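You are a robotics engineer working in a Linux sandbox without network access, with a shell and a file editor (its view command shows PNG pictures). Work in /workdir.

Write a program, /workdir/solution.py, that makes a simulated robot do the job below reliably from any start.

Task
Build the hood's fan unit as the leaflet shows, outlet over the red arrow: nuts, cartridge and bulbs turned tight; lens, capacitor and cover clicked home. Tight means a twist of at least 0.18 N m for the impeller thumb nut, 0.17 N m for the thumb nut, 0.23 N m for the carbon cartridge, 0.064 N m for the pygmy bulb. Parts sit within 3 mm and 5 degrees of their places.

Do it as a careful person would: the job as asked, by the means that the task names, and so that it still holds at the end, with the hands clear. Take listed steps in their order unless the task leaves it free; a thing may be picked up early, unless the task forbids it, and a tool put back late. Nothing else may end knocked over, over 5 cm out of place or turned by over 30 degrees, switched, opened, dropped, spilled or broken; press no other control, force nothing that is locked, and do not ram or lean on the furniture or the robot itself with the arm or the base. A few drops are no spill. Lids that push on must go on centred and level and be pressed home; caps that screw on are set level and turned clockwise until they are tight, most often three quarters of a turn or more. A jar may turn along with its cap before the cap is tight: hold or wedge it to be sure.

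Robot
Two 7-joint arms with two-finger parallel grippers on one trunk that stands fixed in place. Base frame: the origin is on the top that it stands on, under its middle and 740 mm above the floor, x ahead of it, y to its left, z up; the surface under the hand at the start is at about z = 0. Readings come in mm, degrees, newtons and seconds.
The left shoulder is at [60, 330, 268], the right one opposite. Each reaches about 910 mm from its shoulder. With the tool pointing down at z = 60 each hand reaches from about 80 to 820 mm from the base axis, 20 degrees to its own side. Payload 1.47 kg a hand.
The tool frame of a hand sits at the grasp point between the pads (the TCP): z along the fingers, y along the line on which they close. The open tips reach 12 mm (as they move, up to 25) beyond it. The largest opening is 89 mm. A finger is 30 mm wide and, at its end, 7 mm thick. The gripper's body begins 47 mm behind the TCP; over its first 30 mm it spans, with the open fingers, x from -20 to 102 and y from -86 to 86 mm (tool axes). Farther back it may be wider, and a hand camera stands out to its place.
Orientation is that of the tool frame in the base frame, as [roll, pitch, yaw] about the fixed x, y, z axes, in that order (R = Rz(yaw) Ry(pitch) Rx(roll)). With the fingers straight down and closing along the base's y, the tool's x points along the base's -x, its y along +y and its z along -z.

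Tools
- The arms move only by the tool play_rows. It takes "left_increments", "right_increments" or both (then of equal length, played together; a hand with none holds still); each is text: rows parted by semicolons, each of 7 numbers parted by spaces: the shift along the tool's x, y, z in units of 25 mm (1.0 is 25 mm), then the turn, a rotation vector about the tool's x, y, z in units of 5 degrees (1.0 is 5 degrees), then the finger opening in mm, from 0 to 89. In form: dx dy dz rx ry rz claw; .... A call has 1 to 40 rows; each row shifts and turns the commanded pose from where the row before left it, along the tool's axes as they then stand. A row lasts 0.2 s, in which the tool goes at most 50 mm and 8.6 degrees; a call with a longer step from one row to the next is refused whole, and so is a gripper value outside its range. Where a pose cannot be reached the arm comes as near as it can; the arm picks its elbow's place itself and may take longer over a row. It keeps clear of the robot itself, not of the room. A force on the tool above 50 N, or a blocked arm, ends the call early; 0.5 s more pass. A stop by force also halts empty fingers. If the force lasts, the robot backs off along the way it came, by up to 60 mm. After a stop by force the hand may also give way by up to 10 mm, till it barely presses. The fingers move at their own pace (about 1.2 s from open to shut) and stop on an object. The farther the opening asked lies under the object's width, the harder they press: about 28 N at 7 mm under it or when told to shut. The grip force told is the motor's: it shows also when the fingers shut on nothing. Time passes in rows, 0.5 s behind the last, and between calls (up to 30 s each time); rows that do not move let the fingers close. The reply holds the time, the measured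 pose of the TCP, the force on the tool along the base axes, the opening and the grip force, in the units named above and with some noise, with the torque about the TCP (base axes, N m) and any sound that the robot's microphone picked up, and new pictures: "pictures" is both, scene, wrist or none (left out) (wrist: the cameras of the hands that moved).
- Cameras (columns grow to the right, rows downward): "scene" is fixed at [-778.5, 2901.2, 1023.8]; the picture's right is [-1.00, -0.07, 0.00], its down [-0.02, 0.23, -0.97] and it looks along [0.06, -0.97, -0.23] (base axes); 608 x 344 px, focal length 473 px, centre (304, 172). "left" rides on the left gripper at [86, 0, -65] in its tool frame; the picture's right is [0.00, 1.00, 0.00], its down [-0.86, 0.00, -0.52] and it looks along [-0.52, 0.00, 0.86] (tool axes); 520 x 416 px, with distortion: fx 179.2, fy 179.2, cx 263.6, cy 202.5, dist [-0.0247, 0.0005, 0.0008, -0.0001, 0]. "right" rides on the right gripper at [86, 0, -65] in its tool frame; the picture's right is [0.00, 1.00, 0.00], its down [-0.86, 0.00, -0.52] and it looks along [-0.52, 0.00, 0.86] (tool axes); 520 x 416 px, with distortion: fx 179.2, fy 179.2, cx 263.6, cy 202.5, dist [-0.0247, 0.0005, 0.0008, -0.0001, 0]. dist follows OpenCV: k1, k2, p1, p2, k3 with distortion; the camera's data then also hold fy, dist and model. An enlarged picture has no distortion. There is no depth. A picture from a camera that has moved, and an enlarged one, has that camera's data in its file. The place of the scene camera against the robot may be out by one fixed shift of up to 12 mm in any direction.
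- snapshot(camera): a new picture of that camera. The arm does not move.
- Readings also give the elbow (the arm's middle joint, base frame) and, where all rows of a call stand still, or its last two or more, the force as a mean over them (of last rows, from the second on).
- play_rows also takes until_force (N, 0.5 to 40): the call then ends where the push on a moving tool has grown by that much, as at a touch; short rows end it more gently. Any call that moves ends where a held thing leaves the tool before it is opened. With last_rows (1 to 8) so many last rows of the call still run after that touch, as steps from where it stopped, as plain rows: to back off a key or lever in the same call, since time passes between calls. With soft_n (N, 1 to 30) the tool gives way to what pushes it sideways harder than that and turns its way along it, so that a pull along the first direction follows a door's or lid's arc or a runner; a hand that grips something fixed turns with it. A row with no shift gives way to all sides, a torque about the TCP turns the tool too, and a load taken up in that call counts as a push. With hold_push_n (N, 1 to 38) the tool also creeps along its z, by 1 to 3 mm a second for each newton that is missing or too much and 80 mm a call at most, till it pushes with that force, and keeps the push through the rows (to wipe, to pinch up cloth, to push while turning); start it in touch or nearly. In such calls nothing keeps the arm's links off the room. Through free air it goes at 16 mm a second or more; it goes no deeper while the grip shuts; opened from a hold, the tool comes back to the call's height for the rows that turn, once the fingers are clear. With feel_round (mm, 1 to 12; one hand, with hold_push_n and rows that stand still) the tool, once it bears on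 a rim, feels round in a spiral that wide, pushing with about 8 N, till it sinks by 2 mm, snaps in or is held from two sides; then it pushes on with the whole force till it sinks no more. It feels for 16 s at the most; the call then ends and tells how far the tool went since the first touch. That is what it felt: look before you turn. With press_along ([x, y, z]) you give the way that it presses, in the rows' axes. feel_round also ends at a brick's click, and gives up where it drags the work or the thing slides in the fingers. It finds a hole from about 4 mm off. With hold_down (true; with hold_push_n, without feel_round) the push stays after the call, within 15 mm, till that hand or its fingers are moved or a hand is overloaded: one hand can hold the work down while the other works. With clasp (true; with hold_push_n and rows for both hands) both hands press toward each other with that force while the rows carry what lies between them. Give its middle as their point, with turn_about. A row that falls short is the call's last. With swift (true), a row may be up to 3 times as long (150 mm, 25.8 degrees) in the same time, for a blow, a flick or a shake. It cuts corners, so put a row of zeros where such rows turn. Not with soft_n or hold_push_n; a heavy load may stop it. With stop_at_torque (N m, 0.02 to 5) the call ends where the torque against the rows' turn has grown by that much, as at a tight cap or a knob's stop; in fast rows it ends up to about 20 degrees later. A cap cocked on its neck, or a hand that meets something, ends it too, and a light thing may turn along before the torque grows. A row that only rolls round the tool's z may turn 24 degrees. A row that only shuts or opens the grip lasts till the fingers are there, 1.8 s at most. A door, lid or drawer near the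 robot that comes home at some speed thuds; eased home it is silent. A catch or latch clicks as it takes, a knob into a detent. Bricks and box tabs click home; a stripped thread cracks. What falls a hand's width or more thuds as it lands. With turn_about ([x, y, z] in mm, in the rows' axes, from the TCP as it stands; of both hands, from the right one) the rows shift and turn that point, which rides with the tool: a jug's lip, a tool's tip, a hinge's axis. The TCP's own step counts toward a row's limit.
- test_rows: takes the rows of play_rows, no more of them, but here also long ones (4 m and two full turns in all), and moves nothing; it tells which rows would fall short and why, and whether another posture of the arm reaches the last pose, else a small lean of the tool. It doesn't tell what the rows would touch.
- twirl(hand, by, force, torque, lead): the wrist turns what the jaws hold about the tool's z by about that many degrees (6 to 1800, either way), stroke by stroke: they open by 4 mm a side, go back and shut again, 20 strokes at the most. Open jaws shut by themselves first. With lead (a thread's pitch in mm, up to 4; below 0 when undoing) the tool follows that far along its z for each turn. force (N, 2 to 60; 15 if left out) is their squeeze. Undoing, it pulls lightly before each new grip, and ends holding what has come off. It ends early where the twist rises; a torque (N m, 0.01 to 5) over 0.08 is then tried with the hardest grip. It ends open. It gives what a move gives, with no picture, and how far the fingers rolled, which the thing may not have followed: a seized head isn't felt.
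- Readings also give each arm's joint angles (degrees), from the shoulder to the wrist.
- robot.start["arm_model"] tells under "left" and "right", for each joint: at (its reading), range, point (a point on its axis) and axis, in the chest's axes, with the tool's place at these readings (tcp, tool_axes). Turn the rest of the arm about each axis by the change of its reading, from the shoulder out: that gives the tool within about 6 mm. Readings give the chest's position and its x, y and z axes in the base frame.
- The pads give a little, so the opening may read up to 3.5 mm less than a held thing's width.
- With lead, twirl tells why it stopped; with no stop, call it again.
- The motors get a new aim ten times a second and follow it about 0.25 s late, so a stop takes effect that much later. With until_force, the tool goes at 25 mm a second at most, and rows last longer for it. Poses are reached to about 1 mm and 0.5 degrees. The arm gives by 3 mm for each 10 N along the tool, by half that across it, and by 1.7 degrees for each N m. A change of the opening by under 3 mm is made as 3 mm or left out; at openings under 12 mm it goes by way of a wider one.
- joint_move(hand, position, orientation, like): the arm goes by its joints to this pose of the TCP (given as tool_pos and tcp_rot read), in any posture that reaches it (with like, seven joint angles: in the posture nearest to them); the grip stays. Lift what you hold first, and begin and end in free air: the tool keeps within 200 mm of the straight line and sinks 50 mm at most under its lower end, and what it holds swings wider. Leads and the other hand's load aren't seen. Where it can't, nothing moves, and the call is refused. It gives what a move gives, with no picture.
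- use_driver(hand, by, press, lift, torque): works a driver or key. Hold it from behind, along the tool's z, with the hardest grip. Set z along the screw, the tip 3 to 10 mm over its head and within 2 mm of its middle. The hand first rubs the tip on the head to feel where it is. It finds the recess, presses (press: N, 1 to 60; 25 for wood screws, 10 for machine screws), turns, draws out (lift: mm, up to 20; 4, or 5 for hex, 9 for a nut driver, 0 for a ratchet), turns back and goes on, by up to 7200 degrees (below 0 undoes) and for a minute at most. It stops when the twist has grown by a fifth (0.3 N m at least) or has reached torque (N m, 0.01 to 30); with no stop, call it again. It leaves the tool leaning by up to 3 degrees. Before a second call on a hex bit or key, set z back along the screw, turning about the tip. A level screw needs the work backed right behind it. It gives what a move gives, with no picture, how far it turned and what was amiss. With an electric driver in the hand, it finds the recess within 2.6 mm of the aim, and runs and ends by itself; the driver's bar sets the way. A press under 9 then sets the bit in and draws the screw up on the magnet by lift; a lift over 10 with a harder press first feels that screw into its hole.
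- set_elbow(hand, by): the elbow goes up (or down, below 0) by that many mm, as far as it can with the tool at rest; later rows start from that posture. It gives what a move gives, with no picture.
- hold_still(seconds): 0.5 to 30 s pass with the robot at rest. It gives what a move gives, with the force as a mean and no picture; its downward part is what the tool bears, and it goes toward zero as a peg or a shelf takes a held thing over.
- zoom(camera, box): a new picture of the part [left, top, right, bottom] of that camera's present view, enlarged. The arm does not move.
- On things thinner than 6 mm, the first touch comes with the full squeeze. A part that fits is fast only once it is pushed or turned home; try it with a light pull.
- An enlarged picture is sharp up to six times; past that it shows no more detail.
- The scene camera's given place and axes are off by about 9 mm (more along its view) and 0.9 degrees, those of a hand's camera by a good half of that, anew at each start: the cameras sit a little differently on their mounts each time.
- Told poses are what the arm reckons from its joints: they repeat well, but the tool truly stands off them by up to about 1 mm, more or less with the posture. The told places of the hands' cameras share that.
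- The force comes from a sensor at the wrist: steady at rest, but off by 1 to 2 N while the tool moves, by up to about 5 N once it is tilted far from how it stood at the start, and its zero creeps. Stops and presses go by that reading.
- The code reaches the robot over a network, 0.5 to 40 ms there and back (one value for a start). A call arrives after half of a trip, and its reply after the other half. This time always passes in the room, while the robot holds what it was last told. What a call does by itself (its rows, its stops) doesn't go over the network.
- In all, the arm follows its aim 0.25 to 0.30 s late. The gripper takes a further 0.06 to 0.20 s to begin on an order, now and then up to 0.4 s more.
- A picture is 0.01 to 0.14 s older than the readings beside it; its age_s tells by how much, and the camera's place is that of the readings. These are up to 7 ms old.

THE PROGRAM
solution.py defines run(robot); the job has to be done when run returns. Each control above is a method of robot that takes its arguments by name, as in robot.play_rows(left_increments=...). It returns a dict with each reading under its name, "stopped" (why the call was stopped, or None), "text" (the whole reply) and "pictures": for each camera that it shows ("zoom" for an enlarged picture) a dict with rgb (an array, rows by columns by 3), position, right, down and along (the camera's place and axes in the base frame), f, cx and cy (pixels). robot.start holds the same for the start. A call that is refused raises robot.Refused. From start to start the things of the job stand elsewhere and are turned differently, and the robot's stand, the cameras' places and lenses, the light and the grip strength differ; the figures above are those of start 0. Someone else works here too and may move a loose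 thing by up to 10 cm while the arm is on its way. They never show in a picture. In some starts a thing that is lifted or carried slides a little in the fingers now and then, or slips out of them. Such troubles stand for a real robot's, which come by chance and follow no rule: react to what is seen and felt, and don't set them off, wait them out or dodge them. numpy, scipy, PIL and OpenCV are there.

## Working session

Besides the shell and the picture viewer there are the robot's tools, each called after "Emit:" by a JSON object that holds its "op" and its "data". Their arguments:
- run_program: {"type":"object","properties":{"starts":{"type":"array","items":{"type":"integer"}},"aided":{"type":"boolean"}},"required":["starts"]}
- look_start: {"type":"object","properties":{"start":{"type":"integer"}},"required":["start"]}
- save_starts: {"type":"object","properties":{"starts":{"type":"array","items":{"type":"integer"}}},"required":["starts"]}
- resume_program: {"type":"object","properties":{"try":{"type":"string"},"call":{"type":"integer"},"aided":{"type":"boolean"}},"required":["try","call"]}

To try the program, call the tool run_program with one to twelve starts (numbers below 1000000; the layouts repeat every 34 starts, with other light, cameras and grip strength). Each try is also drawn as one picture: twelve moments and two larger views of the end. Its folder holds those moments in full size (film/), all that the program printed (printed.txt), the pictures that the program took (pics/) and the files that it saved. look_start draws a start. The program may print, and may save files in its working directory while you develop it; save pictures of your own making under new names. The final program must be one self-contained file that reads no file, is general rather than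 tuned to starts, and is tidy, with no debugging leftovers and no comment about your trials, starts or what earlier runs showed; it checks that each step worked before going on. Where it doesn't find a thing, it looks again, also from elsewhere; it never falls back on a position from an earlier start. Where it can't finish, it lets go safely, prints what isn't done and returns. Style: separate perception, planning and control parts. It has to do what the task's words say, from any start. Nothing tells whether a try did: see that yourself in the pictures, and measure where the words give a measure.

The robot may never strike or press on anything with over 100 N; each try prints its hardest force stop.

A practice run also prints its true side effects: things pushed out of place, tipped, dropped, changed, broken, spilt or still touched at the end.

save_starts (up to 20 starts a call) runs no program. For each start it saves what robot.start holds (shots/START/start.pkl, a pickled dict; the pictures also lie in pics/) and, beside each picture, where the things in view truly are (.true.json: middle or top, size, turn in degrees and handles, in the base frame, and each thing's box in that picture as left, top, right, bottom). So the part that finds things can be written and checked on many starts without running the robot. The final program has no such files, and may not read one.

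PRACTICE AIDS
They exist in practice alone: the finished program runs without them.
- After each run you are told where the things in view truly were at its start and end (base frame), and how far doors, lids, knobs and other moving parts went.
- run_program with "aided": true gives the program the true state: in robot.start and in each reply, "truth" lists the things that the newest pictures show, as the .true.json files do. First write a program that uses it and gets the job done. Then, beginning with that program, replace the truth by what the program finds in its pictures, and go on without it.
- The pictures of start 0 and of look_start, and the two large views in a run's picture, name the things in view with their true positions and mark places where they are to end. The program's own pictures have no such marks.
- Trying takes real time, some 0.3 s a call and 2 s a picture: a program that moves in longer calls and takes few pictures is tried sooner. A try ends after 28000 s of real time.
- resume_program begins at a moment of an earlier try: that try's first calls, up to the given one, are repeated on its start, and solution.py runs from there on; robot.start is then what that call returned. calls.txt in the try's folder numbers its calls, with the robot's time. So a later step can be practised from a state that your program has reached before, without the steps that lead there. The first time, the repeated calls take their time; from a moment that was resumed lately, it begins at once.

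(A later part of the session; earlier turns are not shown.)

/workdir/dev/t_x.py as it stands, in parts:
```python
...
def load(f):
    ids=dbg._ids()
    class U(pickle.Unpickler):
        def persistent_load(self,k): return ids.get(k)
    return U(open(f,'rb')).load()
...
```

Emit:
{"op": "run_program", "data": {"starts": [400,401,402,403,404,405,406,407,408,409,410,411]}}

```text
start 400: the program ran to its end; ended at 1374 s after 876 calls; force stops 0; side effects: none; picture: runs/060_start400/film.png
truly, at the start (base frame, mm): fan plate middle [326.0, 397.0, 60.0], turned -87.0 degrees; rubber grommet middle [151.0, 421.0, 5.0], turned -22.0 degrees; rubber grommet middle [340.0, 733.0, 5.0], turned 21.0 degrees; rubber grommet middle [355.0, 665.0, 5.0], turned 177.0 degrees; fan motor middle [65.0, 654.0, 30.0], turned -24.0 degrees; impeller middle [236.0, 823.0, 18.0], turned -77.0 degrees; fan housing middle [484.0, 704.0, 45.0], turned -91.0 degrees; fan guard middle [304.0, 115.0, 11.0], turned -88.0 degrees; impeller thumb nut middle [226.0, 713.0, 14.0], turned -85.0 degrees; thumb nut middle [236.0, -48.0, 9.0], turned 20.0 degrees; thumb nut middle [411.0, -19.0, 9.0], turned -110.0 degrees; carbon cartridge middle [472.0, 149.0, 20.0], turned -82.0 degrees; pygmy bulb middle [513.0, 394.0, 13.0], turned 79.0 degrees; pygmy bulb middle [329.0, 594.0, 13.0], turned 103.0 degrees; lamp lens middle [62.0, 125.0, 25.0], turned -85.0 degrees; capacitor middle [506.0, 12.0, 12.0], turned 97.0 degrees
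truly, at the end (base frame, mm): fan plate middle [326.0, 397.0, 60.0], turned -87.0 degrees; rubber grommet middle [332.0, 474.0, 17.0], turned -97.0 degrees; rubber grommet middle [335.0, 411.0, 17.0], turned 139.0 degrees; rubber grommet middle [388.0, 446.0, 17.0], turned -57.0 degrees; fan motor middle [347.0, 436.0, 51.0], turned 152.0 degrees; impeller middle [352.0, 443.0, 78.0], turned 2.0 degrees; fan housing middle [359.0, 443.0, 57.0], turned -87.0 degrees; fan guard middle [352.0, 442.0, 113.0], turned -87.0 degrees; impeller thumb nut middle [352.0, 444.0, 82.0], turned 115.0 degrees; thumb nut middle [357.0, 355.0, 115.0], turned -34.0 degrees; thumb nut middle [347.0, 532.0, 115.0], turned -4.0 degrees; carbon cartridge middle [352.0, 442.0, 126.0], turned -177.0 degrees; pygmy bulb middle [326.0, 285.0, 51.0], turned 137.0 degrees; pygmy bulb middle [396.0, 289.0, 51.0], turned 130.0 degrees; lamp lens middle [361.0, 287.0, 50.0], turned -87.0 degrees; capacitor middle [238.0, 362.0, 38.0], turned -72.0 degrees
motor: the motor slipped out
The fan unit is built.

start 401: the program ran to its end; ended at 1504 s after 968 calls; force stops 0; side effects: none; picture: runs/060_start401/film.png
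truly, at the start (base frame, mm): fan plate middle [337.0, 395.0, 60.0], turned -87.0 degrees; rubber grommet middle [130.0, 607.0, 5.0], turned -46.0 degrees; rubber grommet middle [316.0, 911.0, 5.0], turned -73.0 degrees; rubber grommet middle [117.0, 550.0, 5.0], turned 104.0 degrees; fan motor middle [282.0, 621.0, 30.0], turned -63.0 degrees; impeller middle [162.0, 763.0, 18.0], turned -82.0 degrees; fan housing middle [453.0, 736.0, 45.0], turned -93.0 degrees; fan guard middle [213.0, 73.0, 11.0], turned -168.0 degrees; impeller thumb nut middle [307.0, 753.0, 14.0], turned -83.0 degrees; thumb nut middle [164.0, 220.0, 9.0], turned 159.0 degrees; carbon cartridge middle [438.0, 100.0, 20.0], turned 127.0 degrees; pygmy bulb middle [516.0, 522.0, 33.0], turned -81.0 degrees; pygmy bulb middle [597.0, 643.0, 13.0], turned 14.0 degrees; lamp lens middle [442.0, -49.0, 25.0], turned 97.0 degrees; capacitor middle [521.0, 277.0, 12.0], turned 68.0 degrees; terminal cover middle [516.0, 375.0, 11.0], turned -98.0 degrees
truly, at the end (base frame, mm): fan plate middle [337.0, 396.0, 60.0], turned -87.0 degrees; rubber grommet middle [343.0, 473.0, 17.0], turned -38.0 degrees; rubber grommet middle [345.0, 410.0, 17.0], turned -159.0 degrees; rubber grommet middle [398.0, 444.0, 17.0], turned 127.0 degrees; fan motor middle [358.0, 450.0, 51.0], turned 31.0 degrees; impeller middle [362.0, 442.0, 78.0], turned -116.0 degrees; fan housing middle [369.0, 442.0, 57.0], turned -87.0 degrees; fan guard middle [363.0, 442.0, 113.0], turned 92.0 degrees; impeller thumb nut middle [363.0, 442.0, 82.0], turned 145.0 degrees; thumb nut middle [358.0, 531.0, 115.0], turned 97.0 degrees; thumb nut middle [367.0, 353.0, 115.0], turned 43.0 degrees; carbon cartridge middle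 [363.0, 442.0, 126.0], turned 3.0 degrees; pygmy bulb middle [335.0, 283.0, 51.0], turned -147.0 degrees; pygmy bulb middle [405.0, 287.0, 51.0], turned 92.0 degrees; lamp lens middle [370.0, 285.0, 50.0], turned 93.0 degrees; capacitor middle [248.0, 361.0, 38.0], turned -104.0 degrees
thumb nut 1: the left arm did not get through: stopped in row 6 (left hand): the held thing left the tool; the commanded pose is now the measured one
thumb nut 1: the left arm did not get through: stopped in row 21 (left hand): the arm was blocked (arm near the robot's body); the commanded pose is now the measured one
thumb nut 1: the left arm did not get through: stopped in row 5 (left hand): the held thing left the tool; the commanded pose is now the measured one
The fan unit is built.

start 402: the program ran to its end; ended at 1333 s after 878 calls; force stops 0; side effects: none; picture: runs/060_start402/film.png
truly, at the start (base frame, mm): fan plate middle [324.0, -119.0, 60.0], turned -92.0 degrees; rubber grommet middle [400.0, 84.0, 5.0], turned -104.0 degrees; rubber grommet middle [397.0, 217.0, 5.0], turned 135.0 degrees; rubber grommet middle [398.0, 267.0, 5.0], turned -64.0 degrees; fan motor middle [112.0, 126.0, 30.0], turned -168.0 degrees; impeller middle [279.0, 255.0, 18.0], turned -90.0 degrees; fan housing middle [573.0, 271.0, 45.0], turned -162.0 degrees; fan guard middle [231.0, -410.0, 11.0], turned -95.0 degrees; impeller thumb nut middle [285.0, 150.0, 14.0], turned 146.0 degrees; thumb nut middle [240.0, -613.0, 9.0], turned 136.0 degrees; thumb nut middle [545.0, -528.0, 9.0], turned 101.0 degrees; carbon cartridge middle [489.0, -354.0, 20.0], turned -90.0 degrees; pygmy bulb middle [542.0, 99.0, 13.0], turned -91.0 degrees; pygmy bulb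 middle [346.0, 115.0, 13.0], turned -113.0 degrees; lamp lens middle [642.0, -438.0, 25.0], turned 75.0 degrees; capacitor middle [507.0, -234.0, 12.0], turned -4.0 degrees
truly, at the end (base frame, mm): fan plate middle [324.0, -119.0, 60.0], turned -92.0 degrees; rubber grommet middle [389.0, -76.0, 17.0], turned 68.0 degrees; rubber grommet middle [336.0, -44.0, 17.0], turned 63.0 degrees; rubber grommet middle [333.0, -106.0, 17.0], turned -140.0 degrees; fan motor middle [362.0, -75.0, 51.0], turned -92.0 degrees; impeller middle [352.0, -75.0, 78.0], turned 76.0 degrees; fan housing middle [359.0, -75.0, 57.0], turned -92.0 degrees; fan guard middle [352.0, -74.0, 113.0], turned 88.0 degrees; impeller thumb nut middle [353.0, -75.0, 82.0], turned -18.0 degrees; thumb nut middle [350.0, -164.0, 115.0], turned 38.0 degrees; thumb nut middle [356.0, 14.0, 115.0], turned 37.0 degrees; carbon cartridge middle [352.0, -74.0, 126.0], turned -1.0 degrees; pygmy bulb middle [384.0, -233.0, 51.0], turned 28.0 degrees; pygmy bulb middle [314.0, -231.0, 51.0], turned 134.0 degrees; lamp lens middle [349.0, -232.0, 50.0], turned -92.0 degrees; capacitor middle [233.0, -147.0, 38.0], turned 161.0 degrees
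motor: the motor isn't where it was
The fan unit is built.

start 403: the program ran to its end; ended at 1382 s after 881 calls; force stops 0; side effects: none; picture: runs/060_start403/film.png
truly, at the start (base frame, mm): fan plate middle [254.0, -219.0, 60.0], turned -93.0 degrees; rubber grommet middle [459.0, 240.0, 5.0], turned -54.0 degrees; rubber grommet middle [230.0, 111.0, 5.0], turned -90.0 degrees; rubber grommet middle [241.0, 8.0, 5.0], turned 22.0 degrees; fan motor middle [325.0, -1.0, 30.0], turned -96.0 degrees; impeller middle [253.0, 235.0, 18.0], turned 35.0 degrees; fan housing middle [474.0, 75.0, 45.0], turned -90.0 degrees; fan guard middle [206.0, -495.0, 11.0], turned -3.0 degrees; impeller thumb nut middle [596.0, 38.0, 14.0], turned 34.0 degrees; thumb nut middle [500.0, -463.0, 9.0], turned 22.0 degrees; thumb nut middle [302.0, -635.0, 9.0], turned -64.0 degrees; carbon cartridge middle [582.0, -593.0, 20.0], turned -122.0 degrees; pygmy bulb middle [459.0, -72.0, 13.0], turned -32.0 degrees; pygmy bulb middle [449.0, -256.0, 13.0], turned 88.0 degrees; lamp lens middle [107.0, -656.0, 25.0], turned -92.0 degrees; capacitor middle [512.0, -362.0, 12.0], turned -55.0 degrees
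truly, at the end (base frame, mm): fan plate middle [255.0, -219.0, 60.0], turned -93.0 degrees; rubber grommet middle [265.0, -206.0, 17.0], turned 168.0 degrees; rubber grommet middle [268.0, -143.0, 17.0], turned 87.0 degrees; rubber grommet middle [321.0, -177.0, 17.0], turned -51.0 degrees; fan motor middle [281.0, -168.0, 51.0], turned 26.0 degrees; impeller middle [285.0, -176.0, 78.0], turned 137.0 degrees; fan housing middle [292.0, -177.0, 57.0], turned -93.0 degrees; fan guard middle [286.0, -176.0, 113.0], turned -93.0 degrees; impeller thumb nut middle [285.0, -176.0, 82.0], turned -12.0 degrees; thumb nut middle [290.0, -87.0, 115.0], turned 104.0 degrees; thumb nut middle [280.0, -265.0, 115.0], turned -122.0 degrees; carbon cartridge middle [286.0, -176.0, 126.0], turned 177.0 degrees; pygmy bulb middle [242.0, -331.0, 51.0], turned 125.0 degrees; pygmy bulb middle [312.0, -334.0, 51.0], turned 131.0 degrees; lamp lens middle [277.0, -333.0, 50.0], turned -93.0 degrees; capacitor middle [163.0, -245.0, 38.0], turned 118.0 degrees
The fan unit is built.

start 404: the program ran to its end; ended at 1309 s after 852 calls; force stops 0; side effects: none; picture: runs/060_start404/film.png
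truly, at the start (base frame, mm): fan plate middle [345.0, 181.0, 60.0], turned -90.0 degrees; rubber grommet middle [325.0, 426.0, 5.0], turned -133.0 degrees; fan motor middle [198.0, 418.0, 30.0], turned 12.0 degrees; impeller middle [239.0, 581.0, 18.0], turned -41.0 degrees; fan housing middle [453.0, 463.0, 45.0], turned -82.0 degrees; fan guard middle [304.0, -87.0, 11.0], turned -90.0 degrees; impeller thumb nut middle [420.0, 665.0, 14.0], turned 27.0 degrees; thumb nut middle [419.0, -317.0, 9.0], turned -80.0 degrees; carbon cartridge middle [469.0, -73.0, 20.0], turned -92.0 degrees; pygmy bulb middle [528.0, 255.0, 33.0], turned -102.0 degrees; pygmy bulb middle [516.0, 200.0, 33.0], turned -102.0 degrees; lamp lens middle [433.0, -236.0, 38.0], turned -90.0 degrees; capacitor middle [587.0, -185.0, 12.0], turned -132.0 degrees; terminal cover middle [528.0, 96.0, 11.0], turned 113.0 degrees; bulb holder middle [522.0, 228.0, 10.0], turned -102.0 degrees; leaflet middle [673.0, 170.0, 133.0], turned -90.0 degrees
truly, at the end (base frame, mm): fan plate middle [345.0, 181.0, 60.0], turned -90.0 degrees; rubber grommet middle [410.0, 226.0, 17.0], turned -46.0 degrees; fan motor middle [382.0, 226.0, 51.0], turned -92.0 degrees; impeller middle [373.0, 226.0, 78.0], turned -82.0 degrees; fan housing middle [380.0, 226.0, 57.0], turned -90.0 degrees; fan guard middle [374.0, 225.0, 113.0], turned -90.0 degrees; impeller thumb nut middle [373.0, 226.0, 82.0], turned -2.0 degrees; thumb nut middle [373.0, 137.0, 115.0], turned 136.0 degrees; carbon cartridge middle [374.0, 225.0, 126.0], turned 180.0 degrees; pygmy bulb middle [407.0, 69.0, 51.0], turned 75.0 degrees; pygmy bulb middle [337.0, 69.0, 51.0], turned -30.0 degrees; lamp lens middle [372.0,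 69.0, 50.0], turned -91.0 degrees; capacitor middle [255.0, 152.0, 38.0], turned 177.0 degrees; terminal cover middle [255.0, 272.0, 23.0], turned 89.0 degrees
grommet 2: the grommet doesn't come up
The fan unit is built.

start 405: the program ran to its end; ended at 1226 s after 785 calls; force stops 0; side effects: none; picture: runs/060_start405/film.png
truly, at the start (base frame, mm): fan plate middle [322.0, 288.0, 60.0], turned -88.0 degrees; rubber grommet middle [488.0, 469.0, 5.0], turned -101.0 degrees; rubber grommet middle [167.0, 480.0, 5.0], turned 151.0 degrees; rubber grommet middle [292.0, 555.0, 5.0], turned 85.0 degrees; fan motor middle [70.0, 444.0, 30.0], turned -107.0 degrees; impeller middle [287.0, 652.0, 18.0], turned -97.0 degrees; fan housing middle [525.0, 656.0, 45.0], turned 106.0 degrees; fan guard middle [187.0, 11.0, 11.0], turned 166.0 degrees; impeller thumb nut middle [245.0, 486.0, 14.0], turned 52.0 degrees; thumb nut middle [349.0, 48.0, 9.0], turned 131.0 degrees; thumb nut middle [403.0, -133.0, 9.0], turned -132.0 degrees; carbon cartridge middle [484.0, 45.0, 20.0], turned -90.0 degrees; pygmy bulb middle [322.0, 482.0, 13.0], turned -12.0 degrees; pygmy bulb middle [484.0, 298.0, 13.0], turned 92.0 degrees; lamp lens middle [570.0, -177.0, 25.0], turned -89.0 degrees; capacitor middle [525.0, 152.0, 12.0], turned 90.0 degrees
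truly, at the end (base frame, mm): fan plate middle [322.0, 288.0, 60.0], turned -88.0 degrees; rubber grommet middle [385.0, 335.0, 17.0], turned -43.0 degrees; rubber grommet middle [331.0, 302.0, 17.0], turned 137.0 degrees; rubber grommet middle [329.0, 365.0, 17.0], turned -151.0 degrees; fan motor middle [344.0, 326.0, 51.0], turned 150.0 degrees; impeller middle [348.0, 334.0, 78.0], turned -31.0 degrees; fan housing middle [356.0, 334.0, 57.0], turned -88.0 degrees; fan guard middle [349.0, 333.0, 113.0], turned -88.0 degrees; impeller thumb nut middle [348.0, 334.0, 82.0], turned -169.0 degrees; thumb nut middle [346.0, 423.0, 115.0], turned -141.0 degrees; thumb nut middle [351.0, 245.0, 115.0], turned -25.0 degrees; carbon cartridge middle [349.0, 333.0, 126.0], turned -178.0 degrees; pygmy bulb middle [388.0, 178.0, 51.0], turned 72.0 degrees; pygmy bulb middle [318.0, 176.0, 51.0], turned 166.0 degrees; lamp lens middle [353.0, 177.0, 50.0], turned 92.0 degrees; capacitor middle [232.0, 256.0, 38.0], turned -104.0 degrees
The fan unit is built.

start 406: the program ran to its end; ended at 1564 s after 1027 calls; force stops 0; side effects: none; picture: runs/060_start406/film.png
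truly, at the start (base frame, mm): fan plate middle [280.0, -232.0, 60.0], turned -1.0 degrees; rubber grommet middle [232.0, 291.0, 5.0], turned -180.0 degrees; rubber grommet middle [541.0, -11.0, 5.0], turned 67.0 degrees; rubber grommet middle [470.0, -105.0, 5.0], turned 148.0 degrees; fan motor middle [333.0, -20.0, 30.0], turned -123.0 degrees; impeller middle [257.0, 154.0, 18.0], turned -73.0 degrees; fan housing middle [534.0, 192.0, 45.0], turned 21.0 degrees; fan guard middle [504.0, -624.0, 11.0], turned 10.0 degrees; impeller thumb nut middle [302.0, 311.0, 14.0], turned -172.0 degrees; thumb nut middle [280.0, -467.0, 9.0], turned -149.0 degrees; thumb nut middle [333.0, -521.0, 9.0], turned 111.0 degrees; carbon cartridge middle [482.0, -443.0, 20.0], turned -85.0 degrees; pygmy bulb middle [499.0, -320.0, 13.0], turned -6.0 degrees; pygmy bulb middle [447.0, 3.0, 13.0], turned -8.0 degrees; lamp lens middle [86.0, -503.0, 25.0], turned -62.0 degrees; capacitor middle [202.0, -407.0, 12.0], turned 175.0 degrees
truly, at the end (base frame, mm): fan plate middle [302.0, -244.0, 60.0], turned -4.0 degrees; rubber grommet middle [290.0, -233.0, 17.0], turned 53.0 degrees; rubber grommet middle [227.0, -228.0, 17.0], turned -174.0 degrees; rubber grommet middle [262.0, -176.0, 17.0], turned -149.0 degrees; fan motor middle [260.0, -204.0, 51.0], turned -5.0 degrees; impeller middle [260.0, -213.0, 78.0], turned -6.0 degrees; fan housing middle [261.0, -207.0, 57.0], turned -4.0 degrees; fan guard middle [259.0, -212.0, 113.0], turned 176.0 degrees; impeller thumb nut middle [260.0, -213.0, 82.0], turned -11.0 degrees; thumb nut middle [171.0, -206.0, 115.0], turned -103.0 degrees; thumb nut middle [348.0, -219.0, 115.0], turned 94.0 degrees; carbon cartridge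 middle [259.0, -212.0, 126.0], turned 85.0 degrees; pygmy bulb middle [414.0, -259.0, 51.0], turned -141.0 degrees; pygmy bulb middle [419.0, -189.0, 51.0], turned -95.0 degrees; lamp lens middle [416.0, -224.0, 50.0], turned 176.0 degrees; capacitor middle [326.0, -336.0, 38.0], turned -45.0 degrees
guard: the guard slipped out
cover: the left arm found no way down
The fan unit is built.

start 407: the program ran to its end; ended at 1343 s after 870 calls; force stops 0; side effects: none; picture: runs/060_start407/film.png
truly, at the start (base frame, mm): fan plate middle [337.0, 109.0, 60.0], turned -91.0 degrees; rubber grommet middle [181.0, 65.0, 5.0], turned -126.0 degrees; rubber grommet middle [309.0, 433.0, 5.0], turned 151.0 degrees; fan motor middle [337.0, 335.0, 30.0], turned -91.0 degrees; impeller middle [168.0, 494.0, 18.0], turned -87.0 degrees; fan housing middle [473.0, 375.0, 45.0], turned -90.0 degrees; fan guard middle [281.0, -167.0, 11.0], turned -91.0 degrees; impeller thumb nut middle [210.0, 368.0, 14.0], turned 53.0 degrees; thumb nut middle [317.0, -385.0, 9.0], turned -26.0 degrees; thumb nut middle [152.0, -236.0, 9.0], turned 58.0 degrees; carbon cartridge middle [484.0, -155.0, 20.0], turned -90.0 degrees; pygmy bulb middle [507.0, 247.0, 13.0], turned 180.0 degrees; pygmy bulb middle [506.0, 150.0, 33.0], turned -93.0 degrees; lamp lens middle [487.0, -316.0, 25.0], turned 12.0 degrees; capacitor middle [526.0, -32.0, 12.0], turned 162.0 degrees; terminal cover middle [509.0, 43.0, 11.0], turned 75.0 degrees
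truly, at the end (base frame, mm): fan plate middle [337.0, 109.0, 60.0], turned -90.0 degrees; rubber grommet middle [402.0, 153.0, 17.0], turned -23.0 degrees; rubber grommet middle [346.0, 122.0, 17.0], turned -119.0 degrees; fan motor middle [360.0, 146.0, 51.0], turned 148.0 degrees; impeller middle [365.0, 153.0, 78.0], turned -139.0 degrees; fan housing middle [372.0, 153.0, 57.0], turned -90.0 degrees; fan guard middle [366.0, 153.0, 113.0], turned 90.0 degrees; impeller thumb nut middle [365.0, 154.0, 82.0], turned 158.0 degrees; thumb nut middle [364.0, 65.0, 115.0], turned -3.0 degrees; thumb nut middle [366.0, 243.0, 115.0], turned -83.0 degrees; carbon cartridge middle [366.0, 153.0, 126.0], turned 0.0 degrees; pygmy bulb middle [399.0, -4.0, 51.0], turned 157.0 degrees; pygmy bulb middle [329.0, -3.0, 51.0], turned 0.0 degrees; lamp lens middle [364.0, -3.0, 50.0], turned 89.0 degrees; capacitor middle [246.0, 79.0, 38.0], turned -102.0 degrees; terminal cover middle [247.0, 199.0, 23.0], turned -90.0 degrees
housing: the housing isn't where it was
The fan unit is built.

start 408: the program ran to its end; ended at 1407 s after 926 calls; force stops 0; side effects: none; picture: runs/060_start408/film.png
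truly, at the start (base frame, mm): fan plate middle [321.0, 269.0, 60.0], turned 1.0 degrees; rubber grommet middle [244.0, 531.0, 5.0], turned 72.0 degrees; rubber grommet middle [222.0, 667.0, 5.0], turned -94.0 degrees; rubber grommet middle [376.0, 815.0, 5.0], turned -57.0 degrees; fan motor middle [322.0, 507.0, 30.0], turned 9.0 degrees; impeller middle [127.0, 575.0, 18.0], turned -86.0 degrees; fan housing middle [524.0, 665.0, 45.0], turned -110.0 degrees; fan guard middle [304.0, 10.0, 11.0], turned -90.0 degrees; impeller thumb nut middle [258.0, 585.0, 14.0], turned -91.0 degrees; thumb nut middle [272.0, -199.0, 9.0], turned 161.0 degrees; carbon cartridge middle [467.0, 43.0, 20.0], turned -88.0 degrees; pygmy bulb middle [538.0, 344.0, 33.0], turned -100.0 degrees; pygmy bulb middle [427.0, 454.0, 13.0], turned 0.0 degrees; lamp lens middle [483.0, -139.0, 25.0], turned -114.0 degrees; capacitor middle [629.0, 2.0, 12.0], turned 85.0 degrees; terminal cover middle [527.0, 212.0, 11.0], turned 155.0 degrees
truly, at the end (base frame, mm): fan plate middle [328.0, 257.0, 60.0], turned -2.0 degrees; rubber grommet middle [286.0, 324.0, 17.0], turned 5.0 degrees; rubber grommet middle [252.0, 270.0, 17.0], turned -167.0 degrees; rubber grommet middle [314.0, 268.0, 17.0], turned -125.0 degrees; fan motor middle [284.0, 297.0, 51.0], turned -2.0 degrees; impeller middle [284.0, 288.0, 78.0], turned 166.0 degrees; fan housing middle [285.0, 294.0, 57.0], turned -2.0 degrees; fan guard middle [285.0, 287.0, 113.0], turned -3.0 degrees; impeller thumb nut middle [284.0, 288.0, 82.0], turned -122.0 degrees; thumb nut middle [373.0, 284.0, 115.0], turned 46.0 degrees; carbon cartridge middle [285.0, 287.0, 126.0], turned -93.0 degrees; pygmy bulb middle [439.0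, 246.0, 51.0], turned 118.0 degrees; pygmy bulb middle [442.0, 316.0, 51.0], turned -106.0 degrees; lamp lens middle [441.0, 281.0, 50.0], turned 178.0 degrees; capacitor middle [354.0, 166.0, 38.0], turned -21.0 degrees; terminal cover middle [234.0, 171.0, 23.0], turned -2.0 degrees
The fan unit is built.

start 409: the program ran to its end; ended at 1494 s after 1025 calls; force stops 0; side effects: none; picture: runs/060_start409/film.png
truly, at the start (base frame, mm): fan plate middle [337.0, -220.0, 60.0], turned -91.0 degrees; rubber grommet middle [285.0, 229.0, 5.0], turned 49.0 degrees; rubber grommet middle [191.0, -14.0, 5.0], turned 149.0 degrees; rubber grommet middle [274.0, 281.0, 5.0], turned -23.0 degrees; fan motor middle [328.0, -7.0, 30.0], turned -89.0 degrees; impeller middle [287.0, 136.0, 18.0], turned -83.0 degrees; fan housing middle [474.0, 75.0, 45.0], turned -90.0 degrees; fan guard middle [302.0, -493.0, 11.0], turned -91.0 degrees; impeller thumb nut middle [98.0, 10.0, 14.0], turned -136.0 degrees; thumb nut middle [300.0, -684.0, 9.0], turned -148.0 degrees; carbon cartridge middle [474.0, -468.0, 20.0], turned -163.0 degrees; pygmy bulb middle [525.0, -196.0, 13.0], turned 13.0 degrees; pygmy bulb middle [606.0, 30.0, 13.0], turned 12.0 degrees; lamp lens middle [657.0, -587.0, 25.0], turned -142.0 degrees; capacitor middle [516.0, -349.0, 12.0], turned 64.0 degrees; terminal cover middle [527.0, -274.0, 11.0], turned -105.0 degrees
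truly, at the end (base frame, mm): fan plate middle [337.0, -220.0, 60.0], turned -91.0 degrees; rubber grommet middle [348.0, -143.0, 17.0], turned 151.0 degrees; rubber grommet middle [347.0, -206.0, 17.0], turned 21.0 degrees; fan motor middle [361.0, -183.0, 51.0], turned 148.0 degrees; impeller middle [366.0, -175.0, 78.0], turned -168.0 degrees; fan housing middle [373.0, -176.0, 57.0], turned -91.0 degrees; fan guard middle [367.0, -175.0, 113.0], turned 89.0 degrees; thumb nut middle [364.0, -264.0, 115.0], turned 118.0 degrees; carbon cartridge middle [367.0, -175.0, 126.0], turned 0.0 degrees; pygmy bulb middle [328.0, -332.0, 51.0], turned 161.0 degrees; pygmy bulb middle [398.0, -333.0, 51.0], turned 122.0 degrees; lamp lens middle [363.0, -332.0, 50.0], turned 89.0 degrees; capacitor middle [247.0, -248.0, 38.0], turned -143.0 degrees; terminal cover middle [249.0, -128.0, 23.0], turned 89.0 degrees
cartridge: the cartridge isn't where it was
capacitor: the left arm did not get through: stopped in row 5 (left hand): the held thing left the tool; the commanded pose is now the measured one
The fan unit is built.

start 410: the program ran to its end; ended at 3088 s after 2109 calls; force stops 0; side effects: none; picture: runs/060_start410/film.png
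truly, at the start (base frame, mm): fan plate middle [344.0, -210.0, 60.0], turned -90.0 degrees; rubber grommet middle [165.0, -243.0, 5.0], turned -74.0 degrees; rubber grommet middle [347.0, 279.0, 5.0], turned -169.0 degrees; fan motor middle [289.0, 4.0, 30.0], turned -101.0 degrees; impeller middle [293.0, 135.0, 18.0], turned -3.0 degrees; fan housing middle [555.0, 113.0, 45.0], turned 172.0 degrees; fan guard middle [207.0, -456.0, 11.0], turned 0.0 degrees; impeller thumb nut middle [176.0, 246.0, 14.0], turned 28.0 degrees; thumb nut middle [352.0, -527.0, 9.0], turned -20.0 degrees; thumb nut middle [361.0, -605.0, 9.0], turned 79.0 degrees; carbon cartridge middle [449.0, -463.0, 20.0], turned -92.0 degrees; pygmy bulb middle [392.0, 18.0, 13.0], turned -9.0 degrees; pygmy bulb middle [506.0, -26.0, 13.0], turned -2.0 degrees; lamp lens middle [651.0, -561.0, 25.0], turned 138.0 degrees; capacitor middle [520.0, -361.0, 12.0], turned -147.0 degrees; terminal cover middle [516.0, -235.0, 11.0], turned 81.0 degrees
truly, at the end (base frame, mm): fan plate middle [344.0, -210.0, 60.0], turned -90.0 degrees; rubber grommet middle [408.0, -165.0, 17.0], turned -74.0 degrees; rubber grommet middle [353.0, -197.0, 17.0], turned -18.0 degrees; fan motor middle [367.0, -173.0, 51.0], turned 149.0 degrees; impeller middle [372.0, -165.0, 78.0], turned -66.0 degrees; fan housing middle [378.0, -166.0, 57.0], turned -90.0 degrees; fan guard middle [372.0, -166.0, 113.0], turned 90.0 degrees; impeller thumb nut middle [372.0, -165.0, 82.0], turned 90.0 degrees; thumb nut middle [372.0, -76.0, 115.0], turned 112.0 degrees; thumb nut middle [372.0, -254.0, 115.0], turned -168.0 degrees; carbon cartridge middle [372.0, -166.0, 126.0], turned 179.0 degrees; pygmy bulb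 middle [337.0, -322.0, 51.0], turned 130.0 degrees; pygmy bulb middle [378.0, 168.0, 13.0], turned 45.0 degrees; lamp lens middle [651.0, -561.0, 25.0], turned 138.0 degrees; capacitor middle [520.0, -361.0, 12.0], turned -147.0 degrees; terminal cover middle [516.0, -235.0, 11.0], turned 81.0 degrees
impeller: the impeller wasn't found
bulb 1: the bulb isn't where it was
bulb 2: the bulb isn't where it was
bulb 2: the bulb isn't where it was
bulb 2: the bulb isn't where it was
bulb 2: the bulb isn't where it was
bulb 2: the bulb isn't where it was
bulb 2: the bulb isn't where it was
bulb 2: the bulb isn't where it was
bulb 2: the bulb isn't where it was
bulb 2: the bulb isn't where it was
bulb 2: the bulb isn't where it was
bulb 2: the bulb isn't where it was
bulb 2: the bulb wasn't found
Giving up: the bulb 2 couldn't be fitted
Not done: bulb 2, cover, capacitor, lens

start 411: the program ran to its end; ended at 1515 s after 1003 calls; force stops 0; side effects: none; picture: runs/060_start411/film.png
truly, at the start (base frame, mm): fan plate middle [344.0, 290.0, 60.0], turned -90.0 degrees; rubber grommet middle [360.0, 803.0, 5.0], turned -62.0 degrees; rubber grommet middle [296.0, 499.0, 5.0], turned -144.0 degrees; rubber grommet middle [287.0, 768.0, 5.0], turned -133.0 degrees; fan motor middle [39.0, 461.0, 30.0], turned 103.0 degrees; impeller middle [115.0, 688.0, 18.0], turned -175.0 degrees; fan housing middle [542.0, 702.0, 45.0], turned -6.0 degrees; fan guard middle [252.0, -22.0, 11.0], turned -155.0 degrees; impeller thumb nut middle [370.0, 484.0, 14.0], turned 132.0 degrees; thumb nut middle [181.0, -199.0, 9.0], turned -79.0 degrees; thumb nut middle [412.0, -94.0, 9.0], turned -117.0 degrees; carbon cartridge middle [461.0, 59.0, 20.0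], turned -87.0 degrees; pygmy bulb middle [309.0, 596.0, 13.0], turned 115.0 degrees; pygmy bulb middle [519.0, 412.0, 33.0], turned -82.0 degrees; lamp lens middle [591.0, -84.0, 25.0], turned 85.0 degrees; capacitor middle [503.0, 181.0, 12.0], turned 15.0 degrees
truly, at the end (base frame, mm): fan plate middle [342.0, 291.0, 60.0], turned -89.0 degrees; rubber grommet middle [351.0, 305.0, 17.0], turned 101.0 degrees; rubber grommet middle [406.0, 337.0, 17.0], turned 125.0 degrees; rubber grommet middle [350.0, 367.0, 17.0], turned 46.0 degrees; fan motor middle [364.0, 344.0, 51.0], turned 30.0 degrees; impeller middle [368.0, 336.0, 78.0], turned -164.0 degrees; fan housing middle [376.0, 335.0, 57.0], turned -89.0 degrees; fan guard middle [368.0, 336.0, 113.0], turned -89.0 degrees; thumb nut middle [370.0, 247.0, 115.0], turned 2.0 degrees; thumb nut middle [368.0, 425.0, 115.0], turned -32.0 degrees; carbon cartridge middle [368.0, 336.0, 126.0], turned -179.0 degrees; pygmy bulb middle [406.0, 180.0, 51.0], turned 102.0 degrees; pygmy bulb middle [336.0, 179.0, 51.0], turned -14.0 degrees; lamp lens middle [371.0, 179.0, 50.0], turned -90.0 degrees; capacitor middle [252.0, 260.0, 38.0], turned -82.0 degrees; terminal cover middle [251.0, 380.0, 23.0], turned 91.0 degrees
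grommet 1: the grommet isn't where it was
grommet 3: the left arm did not get through: stopped in row 6 (left hand): the held thing left the tool; the commanded pose is now the measured one
cover: the cover isn't home
cover: the left arm found no way down
The fan unit is built.
```

```bash
cd /workdir; ls runs/060_start410 runs/060_start410/film; ls runs/060_start410/pics | wc -l; ls runs/060_start410/pics | tail -5; wc -l runs/060_start410/calls.txt; grep -n "def confirm" -A32 src/c_perception.py; grep -n "^def sightings" -A26 src/c_perception.py
```

```text
runs/060_start410:
calls.txt
film
film.png
pics
printed.txt
solution.py

runs/060_start410/film:
00_0s.png
01_50s.png
02_168s.png
03_258s.png
04_408s.png
05_780s.png
06_963s.png
07_1325s.png
08_1646s.png
09_2033s.png
10_2800s.png
11_3088s.png
1860
997_zoom.png
998_zoom.json
998_zoom.png
999_zoom.json
999_zoom.png
2109 runs/060_start410/calls.txt
553:    def confirm(self, pictures, thing, doubt, spreads):
554-        """Refine a thing's place. Returns whether it is there, or None if the pictures don't tell."""
555-        others, before = self.things(thing), thing.frame
556-        fit = locate(pictures, thing, doubt, spreads, others)
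557-        bare = colour_share(pictures, "wood", thing, others)
558-        log("confirm", thing.part.name, (thing.frame - before)[:2, 3], fit.support, fit.points, bare)
559-        there = None if bare is None else bool(fit.support > 0.36 + 0.15 * bare)
560-        if not there:
561-            thing.frame = before
562-        return there
563-
564-    def review(self, pictures, place=None):
565-        """Forget the things that have gone, and search for those that are missing: round a place, or everywhere."""
566-        middle, reach = (self.plate.middle, WORK_AREA) if place is None else (place, NEIGHBOURHOOD)
567-        for thing in [thing for thing in self.loose if np.abs(thing.middle - middle)[:2].max() < reach]:
568-            if self.confirm(pictures, thing, 4, SEARCH) is False:
569-                self.loose.remove(thing)
570-        chart = Chart(pictures, self.table, middle[:2] + [[-reach], [reach]])
571-        chart.add(self.things())
572-        for group in STOCK:
573-            missing, found = self.missing(), []
574-            seen = [entry for part in group if part in missing for entry in sightings(chart, part, missing[part])]
575-            log("sighted", [(t.part.name, round(float(m), 2), *t.middle[:2].round().tolist()) for m, t in seen if m > 0.2])
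576-            for merit, thing in sorted(seen, key=lambda entry: -entry[0]):
577-                if (merit > CONVINCING and thing.part in self.missing()
578-                        and not any(overlap(thing, other) for other in found)):
579-                    found.append(thing)
580-                    self.loose.append(thing)
581-            chart.add(found)
582-        if place is None:
583-            self.clutter = self.unexplained(chart)
584-
585-    def leads(self, pictures, part, place, reach):
371:def sightings(chart, part, count=1):
372-    """Likely places for a part that the known things leave free, as (merit, thing), best first."""
373-    tries = 4 * count + 3
374-    guesses = [guess for rest in range(len(part.rests)) for guess in chart.guesses(part, rest, tries + 4)]
375-    if part is BULB:
376-        frames = [thing.frame @ nest for thing in chart.known if thing.part is HOLDER for nest in NESTS]
377-        guesses += [((colour_share(chart.pictures, "pale", Thing(BULB, frame), chart.known) or 0) ** 2, frame)
378-                    for frame in frames]
379-    guesses = [(score, Thing(part, frame)) for score, frame in sorted(guesses, key=lambda guess: -guess[0])]
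380-    guesses = [(score, thing) for score, thing in guesses if not any(overlap(thing, other) for other in chart.known)]
381-    rated = []
382-    for score, thing in guesses[:tries]:
383-        fit = locate(chart.pictures, thing, 4, SEARCH, chart.known)
384-        rated.append((score * fit.support * fit.points / (fit.points + 8), thing))
385-    return sorted(rated, key=lambda entry: -entry[0])
386-
387-
388-@dataclass
389-class Candidate:
390-    """A part fitted to pictures from a first guess."""
391-    thing: Thing
392-    leeway: float
393-    merit: float   # how well its edges, its colour and its footing bear that out
394-
395-
396-def candidate(pictures, part, frame, others, leeway):
397-    thing = Thing(part, frame)
```

View /workdir/runs/060_start410/film.png

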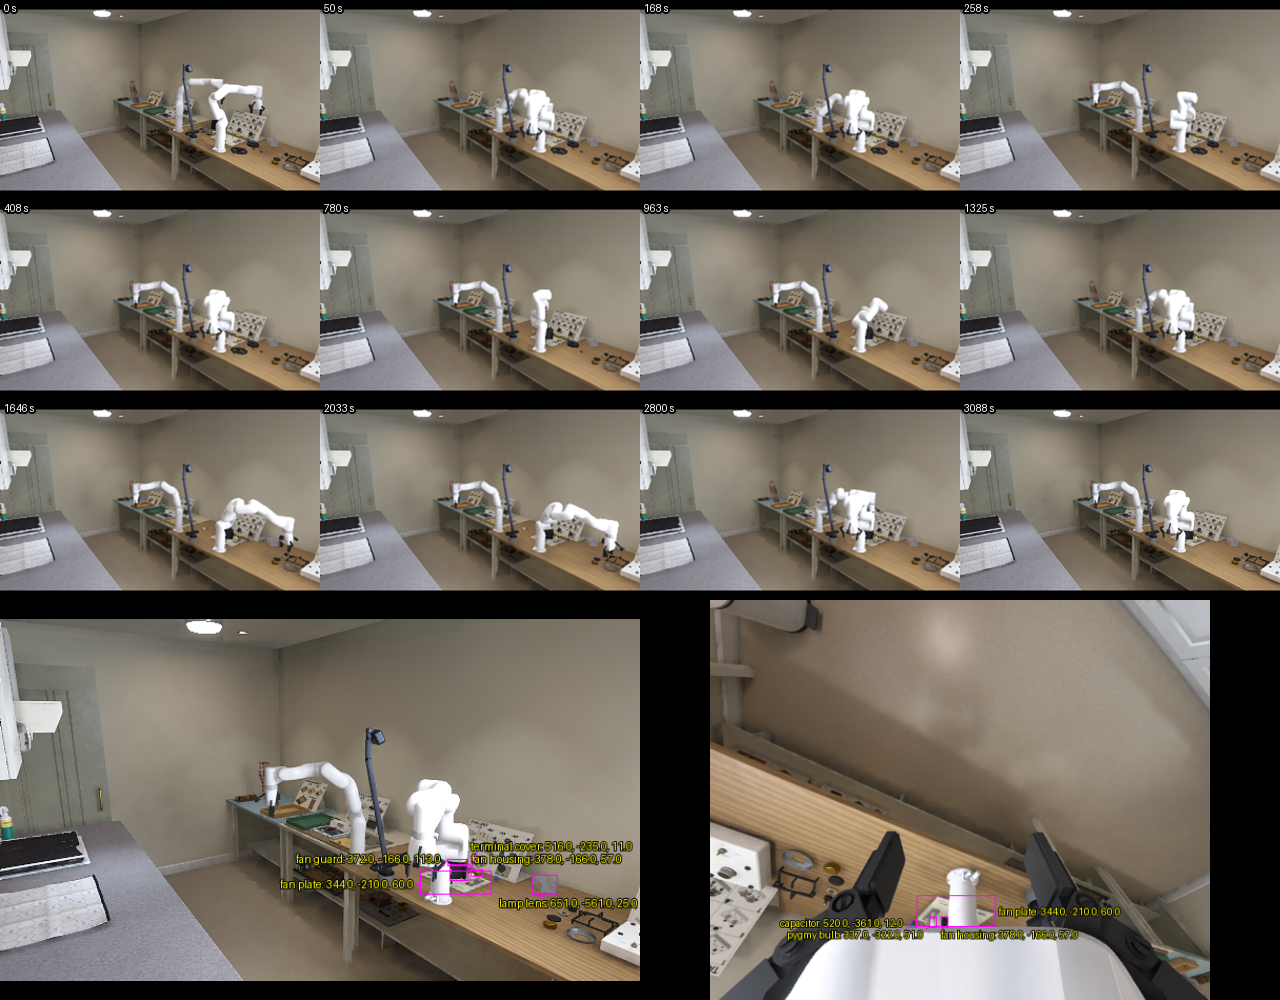

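```bash
cd /workdir; cat runs/060_start410/pics/997_zoom.json; echo; python - <<'EOF'
import glob,json,re
import numpy as np
fs=sorted(glob.glob('runs/060_start410/pics/*_zoom.json'),key=lambda f:int(re.search(r'(\d+)_zoom',f).group(1)))
print(len(fs))
prev=None; out=[]
for f in fs:
    n=int(re.search(r'(\d+)_zoom',f).group(1)); d=json.load(open(f))
    p=np.array(d['position']); a=np.array(d['along'])
    if n<330: continue
    if prev is None or np.linalg.norm(p-prev)>60: out.append('%d:(%d,%d,%d)'%(n,*p))
    prev=p
print(' '.join(out[:170]))
EOF
```

```text
{"position": [340.8, 800.9, 450.2], "right": [1.0, 0.0015, -0.0037], "down": [0.0027, -0.9453, 0.3262], "along": [-0.003, -0.3262, -0.9453], "f": 513.3, "cx": 512.9, "cy": 616.8, "age_s": 0.048}
927
332:(438,-520,450) 337:(439,-280,449) 342:(439,-40,450) 351:(440,681,450) 356:(440,440,450) 361:(440,201,450) 372:(334,224,187) 382:(472,-164,195) 395:(196,162,189) 399:(195,161,129) 409:(454,-144,198) 415:(324,-239,176) 470:(375,-251,228) 480:(641,158,236) 489:(321,-87,283) 506:(282,-534,143) 510:(282,-534,78) 518:(449,-89,193) 529:(276,-569,177) 539:(455,-55,226) 549:(340,-158,202) 618:(297,-33,259) 622:(314,-679,178) 632:(453,-232,225) 641:(310,-315,205) 691:(403,-335,256) 694:(451,-377,200) 704:(372,-78,252) 723:(457,-169,281) 726:(409,-24,177) 738:(300,226,132) 749:(431,-739,216) 752:(333,-693,370) 758:(456,-864,370) 764:(532,-759,371) 770:(340,-640,450) 775:(339,-400,450) 780:(340,-160,449) 789:(341,801,450) 794:(340,561,449) 799:(341,321,450) 804:(341,81,450) 812:(440,-520,449) 817:(440,-280,449) 822:(440,-40,450) 830:(440,681,450) 835:(440,441,449) 840:(440,201,450) 851:(414,13,216) 860:(419,-407,58) 870:(288,-250,194) 878:(422,-317,146) 911:(378,-247,202) 914:(428,-735,220) 917:(327,-835,370) 923:(450,-665,370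) 929:(327,-705,369) 936:(420,-764,222) 939:(327,-835,371) 945:(451,-666,370) 951:(328,-705,370) 958:(225,-803,213) 961:(225,-944,212) 964:(368,-803,213) 967:(497,-685,227) 970:(355,-827,227) 973:(526,-756,227) 979:(340,-640,449) 984:(340,-401,450) 989:(339,-161,450) 997:(340,800,450) 1002:(340,561,450) 1007:(340,321,450) 1012:(341,81,450) 1020:(181,-242,224) 1023:(322,-384,224) 1026:(351,-312,225) 1033:(317,-768,213) 1036:(418,-668,214) 1039:(347,-697,213) 1042:(459,-648,129) 1045:(451,-664,369) 1051:(451,-874,369) 1057:(528,-768,369) 1063:(363,-799,212) 1067:(292,-970,212) 1070:(393,-869,212) 1076:(215,-915,212) 1079:(244,-843,212) 1082:(270,-1019,226) 1085:(371,-918,226) 1088:(199,-990,225) 1093:(340,-641,450) 1098:(339,-400,450) 1103:(340,-161,450) 1111:(340,801,450) 1116:(340,561,449) 1121:(340,320,450) 1126:(340,81,449) 1134:(181,-242,224) 1137:(323,-384,224) 1140:(352,-312,224) 1147:(317,-768,212) 1150:(417,-668,213) 1153:(347,-697,213) 1161:(413,-339,233) 1170:(483,-311,232) 1180:(342,-309,233) 1187:(353,-867,129) 1190:(335,-697,369) 1196:(457,-867,370) 1202:(534,-762,369) 1208:(385,-846,212) 1211:(214,-916,213) 1214:(243,-845,212) 1217:(386,-951,227) 1220:(315,-980,227) 1223:(386,-809,226) 1227:(393,-872,212) 1230:(364,-943,212) 1233:(364,-800,212) 1238:(339,-641,449) 1243:(339,-401,449) 1248:(339,-161,449) 1256:(340,801,449) 1261:(340,561,449) 1266:(340,321,449) 1271:(341,82,449) 1278:(181,-242,224) 1281:(352,-313,225) 1284:(322,-384,224) 1292:(317,-768,213) 1295:(417,-668,213) 1298:(346,-697,213) 1306:(540,-221,232) 1309:(369,-291,232) 1318:(510,-151,232) 1321:(421,-761,223) 1324:(452,-664,369) 1330:(452,-873,369) 1336:(527,-769,369) 1343:(233,-1000,213) 1346:(304,-829,212) 1349:(404,-929,213) 1352:(294,-968,212) 1355:(365,-797,213) 1358:(223,-797,213) 1361:(269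,-1015,226) 1364:(199,-985,227) 1367:(370,-915,227) 1372:(339,-640,450) 1377:(339,-400,449) 1382:(339,-160,450) 1390:(340,800,450) 1395:(340,561,450) 1400:(340,320,449) 1405:(340,81,450) 1413:(181,-242,224) 1416:(322,-384,224) 1419:(352,-312,224) 1426:(318,-769,213) 1429:(418,-667,213) 1432:(346,-697,212) 1435:(448,-645,129) 1438:(452,-664,370) 1444:(452,-874,369) 1450:(329,-834,369) 1456:(397,-877,212) 1459:(368,-807,212) 1462:(369,-948,212)
```

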